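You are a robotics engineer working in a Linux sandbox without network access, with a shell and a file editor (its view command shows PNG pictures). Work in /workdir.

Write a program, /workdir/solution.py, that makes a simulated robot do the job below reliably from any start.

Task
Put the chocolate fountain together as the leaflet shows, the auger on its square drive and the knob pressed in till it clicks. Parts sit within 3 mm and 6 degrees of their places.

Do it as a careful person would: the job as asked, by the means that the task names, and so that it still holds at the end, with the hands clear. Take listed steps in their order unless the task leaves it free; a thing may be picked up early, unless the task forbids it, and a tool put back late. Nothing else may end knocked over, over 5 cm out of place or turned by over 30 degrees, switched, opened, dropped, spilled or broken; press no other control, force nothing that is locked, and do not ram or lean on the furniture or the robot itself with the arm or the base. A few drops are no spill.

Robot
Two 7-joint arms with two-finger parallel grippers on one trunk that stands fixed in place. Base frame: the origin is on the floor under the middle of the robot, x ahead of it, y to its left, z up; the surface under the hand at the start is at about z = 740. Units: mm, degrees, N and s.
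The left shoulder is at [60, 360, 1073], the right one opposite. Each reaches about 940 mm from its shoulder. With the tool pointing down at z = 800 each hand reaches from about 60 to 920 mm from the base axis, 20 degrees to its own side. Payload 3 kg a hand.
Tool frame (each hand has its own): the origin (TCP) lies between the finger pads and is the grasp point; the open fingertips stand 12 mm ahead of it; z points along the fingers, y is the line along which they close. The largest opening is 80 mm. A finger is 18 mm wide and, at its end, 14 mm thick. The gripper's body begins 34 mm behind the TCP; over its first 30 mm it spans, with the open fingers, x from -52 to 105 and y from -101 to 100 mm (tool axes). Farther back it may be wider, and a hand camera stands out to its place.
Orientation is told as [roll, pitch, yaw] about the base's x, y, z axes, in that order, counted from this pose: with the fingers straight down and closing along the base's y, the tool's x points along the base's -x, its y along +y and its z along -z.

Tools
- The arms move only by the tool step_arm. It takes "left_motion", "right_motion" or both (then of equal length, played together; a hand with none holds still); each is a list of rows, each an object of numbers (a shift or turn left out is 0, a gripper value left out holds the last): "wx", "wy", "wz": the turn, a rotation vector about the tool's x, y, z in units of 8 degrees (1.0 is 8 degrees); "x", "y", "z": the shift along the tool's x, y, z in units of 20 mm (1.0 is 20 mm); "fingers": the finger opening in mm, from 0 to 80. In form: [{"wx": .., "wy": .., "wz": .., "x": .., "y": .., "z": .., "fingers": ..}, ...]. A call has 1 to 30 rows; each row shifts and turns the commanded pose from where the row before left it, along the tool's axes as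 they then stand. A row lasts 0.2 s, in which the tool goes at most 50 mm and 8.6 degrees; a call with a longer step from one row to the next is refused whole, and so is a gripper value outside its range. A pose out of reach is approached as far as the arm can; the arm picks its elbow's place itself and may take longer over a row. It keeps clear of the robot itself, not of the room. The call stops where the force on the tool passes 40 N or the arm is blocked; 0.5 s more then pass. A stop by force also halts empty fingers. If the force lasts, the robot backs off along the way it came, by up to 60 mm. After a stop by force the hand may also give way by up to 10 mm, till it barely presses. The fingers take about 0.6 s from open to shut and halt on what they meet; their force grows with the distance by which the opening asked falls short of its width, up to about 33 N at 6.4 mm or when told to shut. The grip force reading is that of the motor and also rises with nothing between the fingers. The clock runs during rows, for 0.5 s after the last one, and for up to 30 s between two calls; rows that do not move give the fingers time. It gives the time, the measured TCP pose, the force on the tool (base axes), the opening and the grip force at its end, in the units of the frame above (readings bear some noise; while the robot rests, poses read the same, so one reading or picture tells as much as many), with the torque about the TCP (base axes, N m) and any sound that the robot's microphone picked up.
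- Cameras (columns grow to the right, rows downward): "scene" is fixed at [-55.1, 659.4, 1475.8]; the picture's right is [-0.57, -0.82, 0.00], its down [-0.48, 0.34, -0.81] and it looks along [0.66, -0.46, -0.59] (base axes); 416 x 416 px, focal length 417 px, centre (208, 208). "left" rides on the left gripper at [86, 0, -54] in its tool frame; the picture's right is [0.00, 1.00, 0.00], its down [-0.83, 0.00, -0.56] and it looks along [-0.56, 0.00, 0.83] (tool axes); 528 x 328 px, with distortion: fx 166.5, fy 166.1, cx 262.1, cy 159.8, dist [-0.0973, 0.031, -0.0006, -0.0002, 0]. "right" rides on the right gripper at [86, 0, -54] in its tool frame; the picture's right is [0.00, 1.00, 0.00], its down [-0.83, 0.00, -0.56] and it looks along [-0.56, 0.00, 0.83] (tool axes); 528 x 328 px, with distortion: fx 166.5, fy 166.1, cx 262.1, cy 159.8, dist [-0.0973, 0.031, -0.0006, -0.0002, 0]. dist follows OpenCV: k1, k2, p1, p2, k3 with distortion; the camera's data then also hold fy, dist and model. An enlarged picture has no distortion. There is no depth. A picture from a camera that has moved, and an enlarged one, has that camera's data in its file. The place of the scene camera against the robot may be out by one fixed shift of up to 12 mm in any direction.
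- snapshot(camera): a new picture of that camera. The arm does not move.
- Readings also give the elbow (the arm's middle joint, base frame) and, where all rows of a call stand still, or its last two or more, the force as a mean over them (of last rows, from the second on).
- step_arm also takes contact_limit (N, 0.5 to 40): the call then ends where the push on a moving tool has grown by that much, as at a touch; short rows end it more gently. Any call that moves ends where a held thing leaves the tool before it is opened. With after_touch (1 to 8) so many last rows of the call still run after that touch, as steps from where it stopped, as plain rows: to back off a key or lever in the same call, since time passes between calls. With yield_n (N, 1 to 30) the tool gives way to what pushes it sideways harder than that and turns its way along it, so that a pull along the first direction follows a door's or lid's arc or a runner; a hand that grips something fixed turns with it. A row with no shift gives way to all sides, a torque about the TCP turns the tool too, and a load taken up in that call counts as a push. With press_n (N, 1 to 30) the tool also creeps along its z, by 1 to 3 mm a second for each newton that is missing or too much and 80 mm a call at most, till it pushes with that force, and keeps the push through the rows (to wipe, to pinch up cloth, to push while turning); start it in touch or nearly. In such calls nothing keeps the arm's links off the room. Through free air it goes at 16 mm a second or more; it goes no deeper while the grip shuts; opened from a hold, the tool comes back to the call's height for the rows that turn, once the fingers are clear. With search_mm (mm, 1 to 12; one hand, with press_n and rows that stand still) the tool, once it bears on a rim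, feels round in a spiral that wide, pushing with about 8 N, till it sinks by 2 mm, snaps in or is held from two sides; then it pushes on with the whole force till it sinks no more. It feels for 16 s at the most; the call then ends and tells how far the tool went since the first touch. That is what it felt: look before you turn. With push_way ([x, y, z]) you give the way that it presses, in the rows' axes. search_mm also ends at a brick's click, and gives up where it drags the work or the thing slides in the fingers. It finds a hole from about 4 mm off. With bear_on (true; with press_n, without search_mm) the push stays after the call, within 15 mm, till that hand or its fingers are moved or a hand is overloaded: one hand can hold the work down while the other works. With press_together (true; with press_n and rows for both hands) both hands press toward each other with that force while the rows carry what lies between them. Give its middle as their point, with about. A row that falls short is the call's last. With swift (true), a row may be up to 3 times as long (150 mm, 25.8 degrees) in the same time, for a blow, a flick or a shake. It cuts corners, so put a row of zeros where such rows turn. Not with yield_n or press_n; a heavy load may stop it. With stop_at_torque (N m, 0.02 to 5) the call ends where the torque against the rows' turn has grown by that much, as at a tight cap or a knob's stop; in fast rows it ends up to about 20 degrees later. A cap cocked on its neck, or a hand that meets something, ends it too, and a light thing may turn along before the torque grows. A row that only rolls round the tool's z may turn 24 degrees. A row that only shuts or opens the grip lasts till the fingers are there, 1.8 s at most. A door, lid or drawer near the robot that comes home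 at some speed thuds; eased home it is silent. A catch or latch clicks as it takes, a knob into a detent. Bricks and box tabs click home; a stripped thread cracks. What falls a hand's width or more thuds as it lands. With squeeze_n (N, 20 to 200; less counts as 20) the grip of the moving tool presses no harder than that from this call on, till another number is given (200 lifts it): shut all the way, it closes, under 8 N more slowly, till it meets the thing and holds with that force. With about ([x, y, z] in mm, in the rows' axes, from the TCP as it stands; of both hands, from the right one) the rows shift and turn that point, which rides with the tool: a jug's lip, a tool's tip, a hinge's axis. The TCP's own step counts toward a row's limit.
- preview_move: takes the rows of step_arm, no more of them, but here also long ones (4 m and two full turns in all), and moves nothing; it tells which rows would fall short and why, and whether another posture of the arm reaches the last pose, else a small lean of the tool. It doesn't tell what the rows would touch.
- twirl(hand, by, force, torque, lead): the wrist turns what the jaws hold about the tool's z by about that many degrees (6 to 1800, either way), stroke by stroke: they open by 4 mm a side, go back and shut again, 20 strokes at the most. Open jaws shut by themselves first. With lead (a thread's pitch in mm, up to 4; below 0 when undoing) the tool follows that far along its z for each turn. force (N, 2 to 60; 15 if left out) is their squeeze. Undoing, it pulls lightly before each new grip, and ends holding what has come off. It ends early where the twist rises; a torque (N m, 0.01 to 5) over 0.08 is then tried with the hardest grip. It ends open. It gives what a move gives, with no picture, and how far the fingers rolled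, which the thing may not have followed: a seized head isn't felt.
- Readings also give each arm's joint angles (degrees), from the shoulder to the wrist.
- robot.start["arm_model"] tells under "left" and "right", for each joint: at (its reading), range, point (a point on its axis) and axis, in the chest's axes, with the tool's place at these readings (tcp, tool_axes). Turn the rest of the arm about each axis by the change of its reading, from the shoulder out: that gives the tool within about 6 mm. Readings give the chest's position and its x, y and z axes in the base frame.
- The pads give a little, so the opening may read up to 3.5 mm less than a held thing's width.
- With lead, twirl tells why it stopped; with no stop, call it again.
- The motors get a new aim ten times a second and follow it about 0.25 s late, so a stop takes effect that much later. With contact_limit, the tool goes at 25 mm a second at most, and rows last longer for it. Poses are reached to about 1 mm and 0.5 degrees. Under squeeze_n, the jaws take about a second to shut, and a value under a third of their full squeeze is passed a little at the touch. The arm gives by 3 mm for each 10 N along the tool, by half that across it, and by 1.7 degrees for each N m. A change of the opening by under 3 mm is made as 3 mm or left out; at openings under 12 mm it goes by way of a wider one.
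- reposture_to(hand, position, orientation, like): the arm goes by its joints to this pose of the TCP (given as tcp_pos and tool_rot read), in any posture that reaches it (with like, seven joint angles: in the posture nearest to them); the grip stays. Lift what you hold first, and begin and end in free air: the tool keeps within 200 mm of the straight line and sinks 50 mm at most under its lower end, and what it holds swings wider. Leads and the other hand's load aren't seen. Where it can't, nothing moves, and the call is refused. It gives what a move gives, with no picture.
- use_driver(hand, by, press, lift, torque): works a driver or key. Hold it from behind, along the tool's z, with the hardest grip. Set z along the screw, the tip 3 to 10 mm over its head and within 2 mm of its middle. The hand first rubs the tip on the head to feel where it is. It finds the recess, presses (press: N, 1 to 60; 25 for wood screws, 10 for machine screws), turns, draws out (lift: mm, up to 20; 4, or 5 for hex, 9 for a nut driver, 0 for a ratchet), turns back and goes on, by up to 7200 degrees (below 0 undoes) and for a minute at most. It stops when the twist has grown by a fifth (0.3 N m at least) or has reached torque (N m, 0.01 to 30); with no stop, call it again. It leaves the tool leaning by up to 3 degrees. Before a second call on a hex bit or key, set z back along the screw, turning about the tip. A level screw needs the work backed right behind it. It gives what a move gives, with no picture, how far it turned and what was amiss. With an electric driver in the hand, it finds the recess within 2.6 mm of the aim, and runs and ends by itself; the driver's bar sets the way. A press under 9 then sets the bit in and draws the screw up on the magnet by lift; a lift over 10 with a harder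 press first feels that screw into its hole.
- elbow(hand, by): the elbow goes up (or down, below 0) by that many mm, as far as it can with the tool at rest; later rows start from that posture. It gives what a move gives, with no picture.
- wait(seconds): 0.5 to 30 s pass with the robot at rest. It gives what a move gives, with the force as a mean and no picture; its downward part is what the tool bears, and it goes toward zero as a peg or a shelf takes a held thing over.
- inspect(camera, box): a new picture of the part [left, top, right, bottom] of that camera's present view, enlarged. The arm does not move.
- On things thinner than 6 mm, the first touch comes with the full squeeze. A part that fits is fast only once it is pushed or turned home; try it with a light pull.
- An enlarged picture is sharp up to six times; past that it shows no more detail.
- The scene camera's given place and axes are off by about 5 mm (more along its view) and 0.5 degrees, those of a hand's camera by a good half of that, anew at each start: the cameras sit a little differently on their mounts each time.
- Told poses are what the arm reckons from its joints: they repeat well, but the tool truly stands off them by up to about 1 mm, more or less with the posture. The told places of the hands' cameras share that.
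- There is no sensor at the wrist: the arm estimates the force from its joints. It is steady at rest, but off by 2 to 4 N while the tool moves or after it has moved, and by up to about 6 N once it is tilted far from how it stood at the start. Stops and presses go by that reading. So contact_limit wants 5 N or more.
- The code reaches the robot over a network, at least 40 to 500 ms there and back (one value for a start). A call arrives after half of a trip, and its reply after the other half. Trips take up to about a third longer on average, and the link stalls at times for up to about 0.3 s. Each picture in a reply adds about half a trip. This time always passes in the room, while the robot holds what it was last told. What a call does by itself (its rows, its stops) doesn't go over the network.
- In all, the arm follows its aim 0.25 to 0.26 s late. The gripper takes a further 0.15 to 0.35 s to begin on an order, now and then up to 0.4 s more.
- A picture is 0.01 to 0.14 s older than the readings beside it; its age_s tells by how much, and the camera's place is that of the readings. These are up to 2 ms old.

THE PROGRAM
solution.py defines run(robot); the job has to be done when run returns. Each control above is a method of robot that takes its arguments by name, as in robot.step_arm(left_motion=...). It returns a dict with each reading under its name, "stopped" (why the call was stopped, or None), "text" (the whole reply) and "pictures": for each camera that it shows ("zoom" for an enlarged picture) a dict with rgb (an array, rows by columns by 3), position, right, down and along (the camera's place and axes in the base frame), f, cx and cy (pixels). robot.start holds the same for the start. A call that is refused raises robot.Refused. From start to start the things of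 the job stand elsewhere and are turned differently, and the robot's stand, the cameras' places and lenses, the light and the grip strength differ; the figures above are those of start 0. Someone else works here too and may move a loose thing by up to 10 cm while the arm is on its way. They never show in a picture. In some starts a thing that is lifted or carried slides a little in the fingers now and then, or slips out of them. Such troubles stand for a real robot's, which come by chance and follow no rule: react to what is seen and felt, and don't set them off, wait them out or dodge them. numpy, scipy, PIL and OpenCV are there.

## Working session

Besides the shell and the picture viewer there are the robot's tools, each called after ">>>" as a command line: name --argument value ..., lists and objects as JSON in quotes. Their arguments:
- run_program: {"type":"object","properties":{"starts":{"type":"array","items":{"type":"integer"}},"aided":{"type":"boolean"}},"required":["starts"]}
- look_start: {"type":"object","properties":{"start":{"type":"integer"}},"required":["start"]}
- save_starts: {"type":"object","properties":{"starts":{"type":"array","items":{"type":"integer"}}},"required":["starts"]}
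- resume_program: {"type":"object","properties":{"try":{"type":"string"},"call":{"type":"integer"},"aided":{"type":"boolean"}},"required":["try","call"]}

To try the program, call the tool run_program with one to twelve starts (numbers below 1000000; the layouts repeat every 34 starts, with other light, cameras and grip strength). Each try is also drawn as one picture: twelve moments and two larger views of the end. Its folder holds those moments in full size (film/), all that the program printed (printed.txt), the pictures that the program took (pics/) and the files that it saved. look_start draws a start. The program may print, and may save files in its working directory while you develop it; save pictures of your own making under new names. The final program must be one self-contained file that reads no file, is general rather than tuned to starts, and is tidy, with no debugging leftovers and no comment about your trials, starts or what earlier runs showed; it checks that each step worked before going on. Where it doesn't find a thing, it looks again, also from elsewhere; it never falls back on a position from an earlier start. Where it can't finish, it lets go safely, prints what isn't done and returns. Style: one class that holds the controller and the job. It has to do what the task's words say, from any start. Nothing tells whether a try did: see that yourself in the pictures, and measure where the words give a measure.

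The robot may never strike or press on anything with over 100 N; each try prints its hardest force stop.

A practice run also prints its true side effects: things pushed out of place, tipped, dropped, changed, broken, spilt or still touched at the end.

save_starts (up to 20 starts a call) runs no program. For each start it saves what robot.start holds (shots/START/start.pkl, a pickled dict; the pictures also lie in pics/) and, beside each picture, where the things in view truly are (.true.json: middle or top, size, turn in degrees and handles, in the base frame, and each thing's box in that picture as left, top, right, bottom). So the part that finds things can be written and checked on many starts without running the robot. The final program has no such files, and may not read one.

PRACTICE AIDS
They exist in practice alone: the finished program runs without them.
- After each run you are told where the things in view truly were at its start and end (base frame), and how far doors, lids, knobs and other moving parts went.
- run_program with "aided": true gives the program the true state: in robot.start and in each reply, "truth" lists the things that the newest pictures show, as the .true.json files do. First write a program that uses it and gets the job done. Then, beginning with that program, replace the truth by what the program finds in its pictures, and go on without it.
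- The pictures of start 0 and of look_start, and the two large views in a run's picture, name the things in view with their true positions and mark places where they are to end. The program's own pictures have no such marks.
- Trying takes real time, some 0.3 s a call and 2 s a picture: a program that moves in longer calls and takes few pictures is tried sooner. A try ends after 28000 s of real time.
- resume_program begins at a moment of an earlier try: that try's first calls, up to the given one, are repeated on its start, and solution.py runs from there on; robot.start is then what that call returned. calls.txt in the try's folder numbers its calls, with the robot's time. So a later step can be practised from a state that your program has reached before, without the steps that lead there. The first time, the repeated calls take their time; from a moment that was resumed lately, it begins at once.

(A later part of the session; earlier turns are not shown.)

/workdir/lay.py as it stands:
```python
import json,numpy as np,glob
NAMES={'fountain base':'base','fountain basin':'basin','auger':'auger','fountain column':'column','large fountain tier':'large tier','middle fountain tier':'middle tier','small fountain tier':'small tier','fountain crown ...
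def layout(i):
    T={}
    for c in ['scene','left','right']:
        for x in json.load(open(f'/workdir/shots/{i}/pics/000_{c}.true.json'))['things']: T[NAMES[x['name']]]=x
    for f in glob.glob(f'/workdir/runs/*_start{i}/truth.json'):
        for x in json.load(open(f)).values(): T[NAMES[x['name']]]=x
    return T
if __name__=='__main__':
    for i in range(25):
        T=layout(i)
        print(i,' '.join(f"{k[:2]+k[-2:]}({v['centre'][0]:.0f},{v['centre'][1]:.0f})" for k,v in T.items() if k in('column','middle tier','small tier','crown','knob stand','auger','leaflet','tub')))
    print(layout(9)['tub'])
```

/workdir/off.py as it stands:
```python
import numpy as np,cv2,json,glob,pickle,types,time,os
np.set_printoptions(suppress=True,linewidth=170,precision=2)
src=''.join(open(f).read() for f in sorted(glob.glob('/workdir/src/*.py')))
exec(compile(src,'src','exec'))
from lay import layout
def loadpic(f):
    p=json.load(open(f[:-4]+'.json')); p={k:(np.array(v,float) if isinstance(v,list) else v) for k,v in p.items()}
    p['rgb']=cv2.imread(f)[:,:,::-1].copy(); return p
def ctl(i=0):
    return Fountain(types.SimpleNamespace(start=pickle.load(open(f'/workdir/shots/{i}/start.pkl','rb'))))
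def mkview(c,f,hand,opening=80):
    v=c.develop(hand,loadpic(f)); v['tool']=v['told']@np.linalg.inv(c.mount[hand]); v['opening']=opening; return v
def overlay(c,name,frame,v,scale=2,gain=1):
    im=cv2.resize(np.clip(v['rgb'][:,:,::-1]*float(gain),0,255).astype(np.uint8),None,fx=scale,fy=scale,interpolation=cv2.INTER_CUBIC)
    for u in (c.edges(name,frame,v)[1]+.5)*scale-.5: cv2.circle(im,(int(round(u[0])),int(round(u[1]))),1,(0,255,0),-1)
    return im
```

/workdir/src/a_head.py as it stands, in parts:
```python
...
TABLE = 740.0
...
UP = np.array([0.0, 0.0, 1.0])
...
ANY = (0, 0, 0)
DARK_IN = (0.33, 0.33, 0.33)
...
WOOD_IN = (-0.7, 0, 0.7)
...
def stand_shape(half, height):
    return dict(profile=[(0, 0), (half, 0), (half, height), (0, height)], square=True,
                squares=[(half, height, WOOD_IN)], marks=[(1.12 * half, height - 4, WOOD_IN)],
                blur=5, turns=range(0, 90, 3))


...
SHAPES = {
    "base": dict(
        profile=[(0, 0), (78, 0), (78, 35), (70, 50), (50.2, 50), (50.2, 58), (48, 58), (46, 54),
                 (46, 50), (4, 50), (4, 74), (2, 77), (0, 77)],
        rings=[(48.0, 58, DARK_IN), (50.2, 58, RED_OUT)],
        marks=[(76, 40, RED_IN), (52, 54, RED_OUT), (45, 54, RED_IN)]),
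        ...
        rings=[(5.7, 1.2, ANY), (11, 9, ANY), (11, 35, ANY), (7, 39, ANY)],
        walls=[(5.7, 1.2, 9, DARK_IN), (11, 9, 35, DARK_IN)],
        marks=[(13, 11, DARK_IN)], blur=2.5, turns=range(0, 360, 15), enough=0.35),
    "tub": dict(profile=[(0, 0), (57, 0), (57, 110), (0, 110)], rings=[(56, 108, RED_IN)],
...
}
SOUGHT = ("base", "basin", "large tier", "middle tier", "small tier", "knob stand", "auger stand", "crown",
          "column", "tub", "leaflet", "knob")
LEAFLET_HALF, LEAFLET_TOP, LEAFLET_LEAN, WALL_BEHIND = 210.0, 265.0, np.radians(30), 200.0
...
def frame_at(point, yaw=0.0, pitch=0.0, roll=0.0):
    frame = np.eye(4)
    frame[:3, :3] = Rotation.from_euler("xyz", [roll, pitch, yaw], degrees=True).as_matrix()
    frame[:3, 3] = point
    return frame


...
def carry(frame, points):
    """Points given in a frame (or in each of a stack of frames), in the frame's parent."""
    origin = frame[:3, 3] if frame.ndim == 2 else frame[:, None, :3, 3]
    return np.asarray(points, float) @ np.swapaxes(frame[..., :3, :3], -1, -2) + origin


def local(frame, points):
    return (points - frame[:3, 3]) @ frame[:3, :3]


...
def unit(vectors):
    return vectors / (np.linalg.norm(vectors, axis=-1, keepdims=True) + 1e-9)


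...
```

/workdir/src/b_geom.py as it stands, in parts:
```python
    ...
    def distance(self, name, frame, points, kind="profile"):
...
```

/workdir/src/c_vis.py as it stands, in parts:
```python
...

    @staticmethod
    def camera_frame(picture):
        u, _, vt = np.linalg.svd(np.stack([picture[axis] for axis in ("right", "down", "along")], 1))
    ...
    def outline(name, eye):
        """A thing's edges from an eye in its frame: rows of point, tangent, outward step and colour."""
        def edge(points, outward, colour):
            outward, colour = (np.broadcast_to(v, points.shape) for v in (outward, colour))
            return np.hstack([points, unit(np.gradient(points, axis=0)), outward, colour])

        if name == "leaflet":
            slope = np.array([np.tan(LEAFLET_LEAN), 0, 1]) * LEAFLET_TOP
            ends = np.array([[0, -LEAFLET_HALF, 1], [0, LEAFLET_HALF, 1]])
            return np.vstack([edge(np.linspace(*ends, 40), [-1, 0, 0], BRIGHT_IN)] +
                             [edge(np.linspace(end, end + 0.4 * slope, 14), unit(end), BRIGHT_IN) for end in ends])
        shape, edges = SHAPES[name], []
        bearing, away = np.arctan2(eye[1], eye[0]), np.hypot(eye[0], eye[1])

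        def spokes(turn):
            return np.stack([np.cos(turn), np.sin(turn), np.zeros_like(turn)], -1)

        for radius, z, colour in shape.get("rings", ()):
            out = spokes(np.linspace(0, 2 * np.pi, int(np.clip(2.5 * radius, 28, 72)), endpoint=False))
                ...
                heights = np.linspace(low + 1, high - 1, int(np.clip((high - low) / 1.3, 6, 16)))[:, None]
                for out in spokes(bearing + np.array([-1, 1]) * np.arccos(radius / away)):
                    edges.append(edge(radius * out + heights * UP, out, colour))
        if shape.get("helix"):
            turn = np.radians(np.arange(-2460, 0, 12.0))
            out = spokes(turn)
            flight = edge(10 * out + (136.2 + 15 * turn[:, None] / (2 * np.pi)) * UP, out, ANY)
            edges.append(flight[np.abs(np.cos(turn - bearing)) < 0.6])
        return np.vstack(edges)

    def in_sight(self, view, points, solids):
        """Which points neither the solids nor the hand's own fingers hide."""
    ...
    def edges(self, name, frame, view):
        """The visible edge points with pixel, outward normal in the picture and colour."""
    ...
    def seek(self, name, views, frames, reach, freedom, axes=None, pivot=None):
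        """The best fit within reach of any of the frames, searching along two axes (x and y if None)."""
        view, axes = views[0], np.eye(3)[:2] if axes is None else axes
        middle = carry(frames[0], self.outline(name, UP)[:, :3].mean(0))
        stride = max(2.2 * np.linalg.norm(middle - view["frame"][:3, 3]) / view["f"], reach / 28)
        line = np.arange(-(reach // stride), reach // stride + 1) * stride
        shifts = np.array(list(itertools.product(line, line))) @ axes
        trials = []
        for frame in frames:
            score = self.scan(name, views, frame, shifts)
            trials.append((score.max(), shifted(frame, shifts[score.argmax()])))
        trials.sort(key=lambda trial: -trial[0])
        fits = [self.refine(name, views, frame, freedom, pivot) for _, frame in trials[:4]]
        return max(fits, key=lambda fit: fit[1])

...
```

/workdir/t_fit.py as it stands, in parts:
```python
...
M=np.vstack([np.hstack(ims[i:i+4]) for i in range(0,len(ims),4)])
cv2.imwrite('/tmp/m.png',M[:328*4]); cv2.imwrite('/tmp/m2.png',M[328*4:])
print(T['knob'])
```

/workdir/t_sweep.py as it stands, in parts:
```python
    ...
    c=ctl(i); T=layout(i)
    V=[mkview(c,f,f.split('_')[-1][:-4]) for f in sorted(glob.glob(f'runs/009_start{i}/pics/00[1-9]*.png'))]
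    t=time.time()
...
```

>>> run_program --starts '[0,2]' --aided true

```text
start 0: the program ran to its end; ended at 59 s after 52 calls; force stops 0; side effects: none; picture: runs/010_start0/film.png
truly, at the start (base frame, mm): fountain base middle [611.0, 76.0, 778.0], turned -92.0 degrees; fountain basin middle [594.0, 356.0, 757.0], turned 166.0 degrees; auger middle [789.0, 203.0, 837.0], turned -83.0 degrees; fountain column middle [779.0, -116.0, 824.0], turned -67.0 degrees; large fountain tier middle [477.0, -110.0, 756.0], turned 92.0 degrees; middle fountain tier middle [765.0, -271.0, 756.0], turned -149.0 degrees; small fountain tier middle [562.0, -349.0, 756.0], turned 20.0 degrees; fountain crown middle [791.0, -1.0, 753.0], turned 52.0 degrees; crown knob middle [748.0, 486.0, 751.0], turned -163.0 degrees; auger stand middle [789.0, 203.0, 761.0], turned -83.0 degrees; knob stand middle [765.0, 395.0, 750.0], turned -90.0 degrees
truly, at the end (base frame, mm): fountain base middle [611.0, 76.0, 778.0], turned -92.0 degrees; fountain basin middle [594.0, 356.0, 757.0], turned 166.0 degrees; auger middle [789.0, 203.0, 837.0], turned -83.0 degrees; fountain column middle [779.0, -116.0, 824.0], turned -67.0 degrees; large fountain tier middle [477.0, -110.0, 756.0], turned 92.0 degrees; middle fountain tier middle [765.0, -271.0, 756.0], turned -149.0 degrees; small fountain tier middle [562.0, -349.0, 756.0], turned 20.0 degrees; fountain crown middle [791.0, -1.0, 753.0], turned 52.0 degrees; crown knob middle [748.0, 486.0, 751.0], turned -163.0 degrees; auger stand middle [789.0, 203.0, 761.0], turned -83.0 degrees; knob stand middle [765.0, 395.0, 750.0], turned -90.0 degrees; leaflet middle [947.0, 359.0, 873.0], turned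 -90.0 degrees
clock 59 calls 52 cpu 6

start 2: the program ran to its end; ended at 74 s after 55 calls; force stops 0; side effects: none; picture: runs/010_start2/film.png
truly, at the start (base frame, mm): fountain base middle [534.0, 6.0, 778.0], turned 90.0 degrees; fountain basin middle [602.0, 213.0, 757.0], turned -80.0 degrees; auger middle [761.0, 181.0, 837.0], turned -93.0 degrees; fountain column middle [872.0, -72.0, 824.0], turned -10.0 degrees; large fountain tier middle [615.0, -175.0, 756.0], turned -95.0 degrees; middle fountain tier middle [843.0, -218.0, 756.0], turned 122.0 degrees; small fountain tier middle [682.0, -333.0, 756.0], turned -154.0 degrees; fountain crown middle [677.0, 370.0, 753.0], turned 86.0 degrees; crown knob middle [785.0, 268.0, 751.0], turned -74.0 degrees; auger stand middle [761.0, 181.0, 761.0], turned -93.0 degrees; knob stand middle [765.0, 345.0, 750.0], turned -90.0 degrees
truly, at the end (base frame, mm): fountain base middle [534.0, 6.0, 778.0], turned 90.0 degrees; fountain basin middle [602.0, 213.0, 757.0], turned -80.0 degrees; auger middle [761.0, 181.0, 837.0], turned -93.0 degrees; fountain column middle [872.0, -72.0, 824.0], turned -10.0 degrees; large fountain tier middle [615.0, -175.0, 756.0], turned -95.0 degrees; middle fountain tier middle [843.0, -218.0, 756.0], turned 122.0 degrees; small fountain tier middle [682.0, -333.0, 756.0], turned -154.0 degrees; fountain crown middle [677.0, 370.0, 753.0], turned 86.0 degrees; crown knob middle [785.0, 268.0, 751.0], turned -74.0 degrees; auger stand middle [761.0, 181.0, 761.0], turned -93.0 degrees; knob stand middle [765.0, 345.0, 750.0], turned -90.0 degrees
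clock 74 calls 55 cpu 7
```

```bash
cd /workdir; cat runs/010_start0/log.txt | cut -c1-190; grep -E "PLACE|trim" runs/010_start2/log.txt; ls runs/010_start0 runs/010_start0/pics | head -60 | tr '\n' ' '
```

```text
>> survey
   #1 t2 l n6 [ 639.9  140.1 1049.2] [ 0.1 12.1  0.2] F [ 0.4  1.6 -0.4] w 79.9  
  #3 seek base l q1.00 [610.2  76.7 747.6] lean 0.0 yaw -0.0 d [-1.8  0.7  7.6] truth d[-0.8  0.7  8.1] yaw -92.0 tilt 0 0.0s
  #4 seek basin l q0.98 [593.1 357.3 746. ] lean 0.0 yaw -0.0 d [-2.9 -2.7  6. ] truth d[-0.9  1.3  6. ] yaw 166.0 tilt 0 0.0s
  #5 seek large tier l q0.98 [ 475.4 -110.   748.6] lean 0.0 yaw -0.0 d [1.4 6.  8.6] truth d[-1.6  0.   8.6] yaw 92.0 tilt 0 0.0s
  #6 seek middle tier l q0.30 [1072.3  239.3  739.7] lean 0.0 yaw 0.0 d [14.3  3.3 -0.3] truth d[307.3 510.3  -0.3] yaw -149.0 tilt 0 0.0s
  #7 seek middle tier l q0.33 [793.1  -6.1 741.3] lean 0.0 yaw 0.0 d [3.1 1.9 1.3] truth d[ 28.1 264.9   1.3] yaw -149.0 tilt 0 0.0s
  #8 seek small tier l q0.25 [1071.3  389.4  739.2] lean 0.0 yaw 0.0 d [-0.7  5.4 -0.8] truth d[509.3 738.4  -0.8] yaw 20.0 tilt 0 0.0s
  #9 seek small tier l q0.26 [784.3  -3.1 740. ] lean 0.0 yaw 0.0 d [-3.7  4.9  0. ] truth d[222.3 345.9   0. ] yaw 20.0 tilt 0 0.0s
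  #10 seek knob stand l q0.66 [767.5 400.2 742.2] lean 0.0 yaw 90.2 d [-0.5 -1.8  2.2] truth d[2.5 5.2 2.2] yaw -90.0 tilt 0 0.2s
  #11 seek auger stand l q0.75 [789.6 204.  748.3] lean 0.0 yaw 6.6 d [-0.4  0.   8.3] truth d[ 0.6  1.  -1.7] yaw -83.0 tilt 0 0.3s
  #12 seek crown l q0.93 [791.1  -0.7 747.4] lean 0.0 yaw 0.0 d [-4.9  5.3  7.4] truth d[0.1 0.3 7.9] yaw 52.0 tilt 0 0.0s
  #13 seek column l q0.45 [ 786.8 -127.5  739.6] lean 0.0 yaw 0.0 d [-1.2  0.5 -0.4] truth d[  7.8 -11.5  -0.4] yaw -67.0 tilt 0 0.1s
  #14 seek column l q0.11 [ 693.2 -118.7  738.9] lean 0.0 yaw -0.0 d [ 3.2 -0.7 -1.1] truth d[-85.8  -2.7  -1.1] yaw -67.0 tilt 0 0.1s
  #14 seek leaflet l q0.75 [1078.7  -43.8  740. ] lean 0.0 yaw -0.6 d [158.7  36.2  -0. ] truth d[ 131.7 -402.8 -133. ] yaw -90.0 tilt 0 0.2s
  #15 seek knob l q0.35 [991.8 285.3 750. ] lean 90.0 yaw -91.6 d [25.3 -6.7 -1. ] truth d[ 244.4 -181.2   -1. ] yaw -163.0 tilt 90 0.3s
   #16 t9 r n3 [ 639.7 -139.7 1049.8] [-0.1 11.9  0.2] F [ 1.  -0.5 -0.7] w 79.9  
  #18 seek middle tier r q0.99 [ 765.6 -272.3  739.1] lean 0.0 yaw -0.0 d [-0.4 -0.1 -0.9] truth d[ 0.6 -1.3 -0.9] yaw -149.0 tilt 0 0.0s
  #19 seek small tier r q0.92 [ 560.4 -349.9  738.4] lean 0.0 yaw -0.0 d [-1.6 -1.7 -1.6] truth d[-1.6 -0.9 -1.6] yaw 20.0 tilt 0 0.0s
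  #20 seek column r q0.83 [ 778.  -116.5  740.4] lean 0.0 yaw 0.0 d [-0.  -0.3  0.4] truth d[-1.  -0.5  0.4] yaw -67.0 tilt 0 0.1s
   #21 t12 l n7 [ 641.1  400.2 1050.1] [-0.1 11.9 -0.3] F [0.  0.5 0.8] w 79.9  
   #23 t15 r n7 [ 638.9 -400.2 1049.5] [-0.1 12.2 -0.2] F [ 1.2  0.  -1.3] w 79.9  
  #25 seek tub r q0.40 [ 962.1 -547.1  739.5] lean 0.0 yaw -0.0 d [-9.9  5.4 -0.5] truth d[-12.9   2.9  -0.5] yaw -90.0 tilt 0 0.0s
>> calibrate left
>> park right
   #26 t18 r n8 [ 339.5 -469.5 1079.4] [ 0.2 -0.2  0.1] F [-0.5 -0.6  1.3] w 79.9  
   #27 t20 l n9 [609.5  76.6 986.7] [-0.1  0.2 42.8] F [ 0.5  0.4 -0.1] w 79.9  
  #28 seek base l q1.00 [609.   74.3 746.9] lean 0.0 yaw -0.0 d [-1.2 -2.3  6.9] truth d[-2.  -1.7  7.4] yaw -92.0 tilt 0 0.1s
   #29 t22 l n4 [610.9  76.7 852.7] [ 0.1 -0.2 42.8] F [-0.5  0.1  0.2] w 79.9  
  #30 seek base l q0.86 [610.5  75.8 740.3] lean 0.0 yaw 0.0 d [-0.2 -0.   0.3] truth d[-0.5 -0.2  0.8] yaw -92.0 tilt 0 0.0s
   #31 t25 l n13 [609.9  75.7 853. ] [  0.2   0.1 -37.5] F [ 0.2 -0.4  0.4] w 79.9  
  #32 seek base l q0.99 [611.6  78.7 740.2] lean 0.0 yaw 0.0 d [1.3 3.  0.2] truth d[0.6 2.7 0.7] yaw -92.0 tilt 0 0.0s
   #33 t28 l n9 [613.4  77.  988.4] [ -0.2   0.  -87.1] F [ 0.5  1.  -0.6] w 79.9  
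  #34 seek base l q1.00 [612.2  76.1 739.5] lean 0.0 yaw -0.0 d [-0.6 -0.4 -0.5] truth d[1.2 0.1 0. ] yaw -92.0 tilt 0 0.0s
   #35 t30 l n7 [612.5  75.8 852.3] [   0.1    0.  -127.3] F [-0.1  0.7  0.4] w 79.9  
  #36 seek base l q0.94 [612.6  76.7 740.3] lean 0.0 yaw -0.0 d [0.2 0.2 0.3] truth d[1.6 0.7 0.8] yaw -92.0 tilt 0 0.0s
   #37 t34 l n11 [612.6  77.  889. ] [  0.2   0.  162.8] F [ 0.8  0.2 -0.4] w 79.9  
  #38 seek base l q1.00 [612.5  76.8 740.1] lean 0.0 yaw -0.0 d [-0.   0.3  0.1] truth d[1.5 0.8 0.6] yaw -92.0 tilt 0 0.0s
  #38 seek basin l q0.98 [595.4 356.2 740. ] lean 0.0 yaw -0.1 d [ 2.2 -1.2 -0. ] truth d[ 1.4  0.2 -0. ] yaw 166.0 tilt 0 0.0s
  #38 seek large tier l q0.99 [ 477.3 -110.8  740. ] lean 0.0 yaw -0.1 d [ 1.9 -0.8  0. ] truth d[ 0.3 -0.8  0. ] yaw 92.0 tilt 0 0.0s
  #38 seek knob stand l q0.55 [766.3 395.3 740. ] lean 0.0 yaw 90.0 d [-1.2 -4.9  0. ] truth d[1.3 0.3 0. ] yaw -90.0 tilt 0 0.0s
  #38 seek auger stand l q0.76 [780.1 202.2 740. ] lean 0.0 yaw 6.4 d [-9.5 -1.9  0. ] truth d[ -8.9  -0.8 -10. ] yaw -83.0 tilt 0 0.0s
  #38 seek crown l q0.92 [792.5  -0.8 740. ] lean 0.0 yaw 0.0 d [ 1.4 -0.1  0. ] truth d[1.5 0.2 0.5] yaw 52.0 tilt 0 0.0s
  #38 seek knob l q0.38 [984.  281.4 751. ] lean 90.0 yaw -91.5 d [-7.9 -3.9  0. ] truth d[ 236.5 -185.1    0. ] yaw -163.0 tilt 90 0.0s
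trim [-1.1 -0.1  8.2] [0.14, 0.09, 0.08]
>> calibrate right
>> park left
   #39 t38 l n16 [471.4 279.8 987.6] [ -0.1   0.1 -95. ] F [0.  0.2 0.9] w 79.9  
   #40 t42 l n15 [ 340.3  470.4 1080.4] [ 0.1 -0.3 -0.1] F [ 0.2  1.1 -0.1] w 79.9  
   #41 t45 r n15 [612.9  75.9 987.3] [  0.    0.2 -31.8] F [ 0.9 -0.3  1.3] w 79.9  
  #42 seek base r q1.00 [610.7  76.1 739. ] lean 0.0 yaw 0.0 d [-1.9 -0.5 -1. ] truth d[-0.3  0.1 -0.5] yaw -92.0 tilt 0 0.1s
   #43 t47 r n4 [611.   75.8 852.5] [ -0.1  -0.2 -31.8] F [-0.8 -0.8  0.5] w 79.9  
  #44 seek base r q0.94 [609.9  76.1 740.8] lean 0.0 yaw -0.0 d [-0.5 -0.1  0.8] truth d[-1.1  0.1  1.3] yaw -92.0 tilt 0 0.0s
   #45 t51 r n13 [609.9  76.1 852.7] [ 0.3  0.1 48.8] F [ 0.6 -0.9 -1.2] w 79.9  
  #46 seek base r q0.85 [610.1  74.3 740.2] lean 0.0 yaw -0.0 d [ 0.6 -2.   0.2] truth d[-0.9 -1.7  0.7] yaw -92.0 tilt 0 0.0s
   #47 t53 r n9 [610.1  76.1 988.2] [-0.4  0.1 98.3] F [-1.7 -0.4 -0.1] w 79.9  
  #48 seek base r q0.99 [611.1  75.6 739.2] lean 0.0 yaw 0.0 d [ 0.1 -0.1 -0.8] truth d[ 0.1 -0.4 -0.3] yaw -92.0 tilt 0 0.0s
   #49 t56 r n7 [610.9  75.  852.9] [  0.2   0.  138.4] F [-0.8 -1.5  0.3] w 79.9  
  #50 seek base r q0.86 [610.8  75.6 739.9] lean 0.0 yaw -0.0 d [-0.2 -0.1 -0.1] truth d[-0.2 -0.4  0.4] yaw -92.0 tilt 0 0.0s
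   #51 t59 r n12 [610.6  75.9 888.5] [  -0.1    0.  -151.5] F [ 0.1 -0.9 -0.9] w 79.9  
  #52 seek base r q0.99 [610.9  75.5 740. ] lean 0.0 yaw -0.0 d [-0.2 -0.1 -0. ] truth d[-0.1 -0.5  0.5] yaw -92.0 tilt 0 0.0s
  #52 seek middle tier r q0.99 [ 765.9 -272.3  740. ] lean 0.0 yaw -0.1 d [ 0.4 -0.  -0. ] truth d[ 0.9 -1.3 -0. ] yaw -149.0 tilt 0 0.0s
  #52 seek small tier r q0.91 [ 561.  -349.7  740. ] lean 0.0 yaw -0.2 d [ 0.6  0.2 -0. ] truth d[-1.  -0.7 -0. ] yaw 20.0 tilt 0 0.0s
  #52 seek column r q0.79 [ 779.2 -116.5  740. ] lean 0.0 yaw -0.0 d [1.2 0.  0. ] truth d[ 0.2 -0.5  0. ] yaw -67.0 tilt 0 0.1s
trim [ 0.2  1.2 -0.2] [0.09, -0.06, -0.05]
PLACE base [-0.  -0.4  0.5]
PLACE basin [1.4 0.2 0. ]
PLACE large tier [ 0.3 -0.8  0. ]
PLACE knob stand [1.3 0.3 0. ]
PLACE auger stand [ -8.9  -0.8 -10. ]
PLACE auger [-8.9 -0.8  0. ]
PLACE crown [1.5 0.2 0.5]
PLACE knob [ 236.5 -185.1    0. ]
PLACE middle tier [ 0.9 -1.3  0. ]
PLACE small tier [-1.  -0.7  0. ]
PLACE column [ 0.2 -0.5  0. ]
trim [-1.6  2.  -0.3] [0.02, 0.0, -0.01]
trim [ 0.7  0.7 -7.1] [-0.01, -0.25, -0.18]
PLACE base [-0.9  0.3  0.5]
PLACE basin [0.1 0.3 0. ]
PLACE knob stand [-5.8 -1.3  0. ]
PLACE auger stand [ -1.2   0.1 -10. ]
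PLACE auger [-1.2  0.1  0. ]
PLACE crown [-0.2  0.4  0.5]
PLACE knob [-1.1  0.3  0. ]
PLACE large tier [-1.6  0.3  0. ]
PLACE middle tier [-1.2 -1.2  0. ]
PLACE small tier [-2.  -1.2  0. ]
PLACE column [-0.3 -0.6  0. ]
runs/010_start0: calls.txt film film.png log.pkl log.txt pics printed.txt solution.py  runs/010_start0/pics: 000_left.json 000_left.png 000_right.json 000_right.png 000_scene.json 000_scene.png 002_left.json 002_left.png 003_zoom.json 003_zoom.png 004_zoom.json 004_zoom.png 005_zoom.json 005_zoom.png 006_zoom.json 006_zoom.png 007_zoom.json 007_zoom.png 008_zoom.json 008_zoom.png 009_zoom.json 009_zoom.png 010_zoom.json 010_zoom.png 011_zoom.json 011_zoom.png 013_zoom.json 013_zoom.png 014_zoom.json 014_zoom.png 015_zoom.json 015_zoom.png 016_zoom.json 016_zoom.png 018_right.json 018_right.png 019_zoom.json 019_zoom.png 020_zoom.json 020_zoom.png 021_zoom.json 021_zoom.png 024_left.json 024_left.png 026_right.json 026_right.png 027_zoom.json 027_zoom.png 031_zoom.json 
```

```bash
cd /workdir; python3 - <<'E'
s=open('src/a_head.py').read()
s=s.replace('''squares=[(half, height, WOOD_IN)], marks''','''squares=[(half, height, ANY), (half, 0, ANY)], silhouette=WOOD_IN, marks''')
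s=s.replace('''        walls=[(5.7, 1.2, 9, DARK_IN), (11, 9, 35, DARK_IN)],''','''        walls=[(5.7, 1.2, 9, ANY), (11, 9, 35, ANY)], silhouette=DARK_IN,''').replace(", enough=0.35","")
s=s.replace('''SOUGHT = ("base", "basin", "large tier", "middle tier", "small tier", "knob stand", "auger stand", "crown",
          "column", "tub", "leaflet", "knob")''','''SOUGHT = ("leaflet", "base", "basin", "auger stand", "knob stand", "crown", "large tier", "middle tier",
          "small tier", "column", "tub", "knob")''')
open('src/a_head.py','w').write(s)
s=open('src/c_vis.py').read()
s=s.replace('''        return np.vstack(edges)

''','''        edges = np.vstack(edges)
        return self.silhouette(name, edges, eye) if "silhouette" in shape else edges

    def silhouette(self, name, edges, eye):
        """Those edges that have the thing on one side only, with its colour against the ground."""
        rays = unit(edges[:, :3] - eye)
        side = unit(np.cross(rays, edges[:, 3:6]))
        line = edges[:, None, :3] + np.arange(-45, 45, 1.0)[:, None] * rays[:, None]
        plus, minus = (self.distance(name, np.eye(4), line + step * side[:, None]).min(1) for step in (1, -1))
        edges[:, 6:9], edges[:, 9:] = side * np.sign(plus - minus)[:, None], SHAPES[name]["silhouette"]
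        return edges[np.maximum(plus, minus) > 0.7]

''')
s=s.replace('''    @staticmethod
    def outline(name, eye):''','''    def outline(self, name, eye):''')
s=s.replace('''np.linspace(*ends, 40)''','''np.linspace(*ends, 22)''').replace("end + 0.4 * slope, 14)","end + 0.3 * slope, 16)")
s=s.replace("middle = carry(frames[0], self.outline(name, UP)[:, :3].mean(0))","middle = carry(frames[0], self.outline(name, local(frames[0], view[\"frame\"][:3, 3]))[:, :3].mean(0))")
open('src/c_vis.py','w').write(s)
E
cat > t_leaf.py <<'E'
from off import *
ims=[]
for i in range(1,13):
    c=ctl(i); T=layout(i)
    V=[mkview(c,f,f.split('_')[-1][:-4]) for f in sorted(glob.glob(f'runs/009_start{i}/pics/00[1-9]*.png'))]
    out=[]
    for view in V:
        tiles = [frame_at([x, view["frame"][1, 3] + y, TABLE]) for x in range(700, 1100, 110) for y in range(-220, 221, 110)]
        F,q=c.seek("leaflet", [view], tiles, 60, [9, 9, 0.01, 0.01, 0.01, 3])
        out.append(f"{view['frame'][1,3]:.0f}: q{q:.2f} n{len(c.edges('leaflet',F,view)[0])} {(F[:2,3]-T['leaflet']['centre'][:2]).round()}")
        if i in (3,5,8): ims.append(overlay(c,'leaflet',F,view,1)[::-1,::-1])
    print(i,T['leaflet']['centre'][:2],' | '.join(out))
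cv2.imwrite('/tmp/m.png',np.vstack([np.hstack(ims[i:i+4]) for i in range(0,len(ims),4)]))
E
python3 t_leaf.py; python3 t_fit.py 2>&1 | tail -3
```

```text
1 [949.0, 183.0] 400: q0.98 n49 [-97.   4.] | -130: q0.45 n32 [ 109. -406.] | 149: q0.65 n38 [-96.  23.] | -379: q0.42 n33 [ 109. -649.]
2 [944.0, 308.0] 400: q0.89 n54 [-98.   7.] | -131: q0.47 n47 [ 135. -384.] | 150: q0.80 n54 [-99.   3.] | -379: q0.55 n47 [ 136. -692.]
3 [951.0, 234.0] 401: q0.76 n51 [-97.   6.] | -130: q0.36 n50 [ -89. -114.] | 150: q0.67 n49 [-94.   0.] | -381: q0.38 n31 [ 139. -487.]
4 [954.0, 220.0] 400: q0.90 n50 [-97.  -1.] | -130: q0.35 n49 [-92. -70.] | 150: q0.95 n43 [-97.  -0.] | -380: q0.42 n45 [ 141. -582.]
5 [954.0, 270.0] 401: q0.73 n52 [-99.   1.] | -130: q0.50 n31 [ 132. -497.] | 150: q0.90 n48 [-98.  -3.] | -381: q0.61 n44 [ 134. -665.]
6 [1004.0, 220.0] 401: q0.96 n45 [-96.   1.] | -130: q0.40 n48 [-89. -68.] | 149: q0.80 n32 [-98.  -1.] | -380: q0.33 n54 [-176. -397.]
7 [954.0, 320.0] 400: q0.93 n46 [-95.   7.] | -130: q0.55 n29 [ 135. -590.] | 149: q0.77 n53 [-96.   3.] | -380: q0.63 n43 [ 142. -639.]
8 [947.0, 284.0] 400: q0.69 n49 [-92.  11.] | -130: q0.57 n32 [ 139. -502.] | 150: q0.66 n50 [-92.  19.] | -380: q0.55 n44 [ 140. -665.]
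9 [954.0, 370.0] 401: q0.53 n47 [ -93. -109.] | -130: q0.55 n32 [ 134. -589.] | 150: q0.67 n50 [-93.   1.] | -380: q0.57 n31 [ 129. -621.]
10 [954.0, 220.0] 401: q0.84 n49 [-94.   5.] | -131: q0.50 n50 [-95. -68.] | 150: q0.82 n40 [-90.   0.] | -380: q0.41 n47 [ 111. -661.]
11 [954.0, 370.0] 400: q0.48 n48 [-92. 114.] | -129: q0.55 n32 [ 140. -591.] | 149: q0.62 n50 [-97.  -5.] | -379: q0.55 n30 [ 135. -625.]
12 [945.0, 434.0] 401: q0.55 n38 [-95.  25.] | -130: q0.60 n48 [ 134. -628.] | 149: q0.85 n53 [-97.   4.] | -381: q0.42 n24 [ 113. -559.]
    if n=='knob': frames=[lying(p,y,19.5,11) for y in range(0,360,15)]
                          ^^^^^
NameError: name 'lying' is not defined
```

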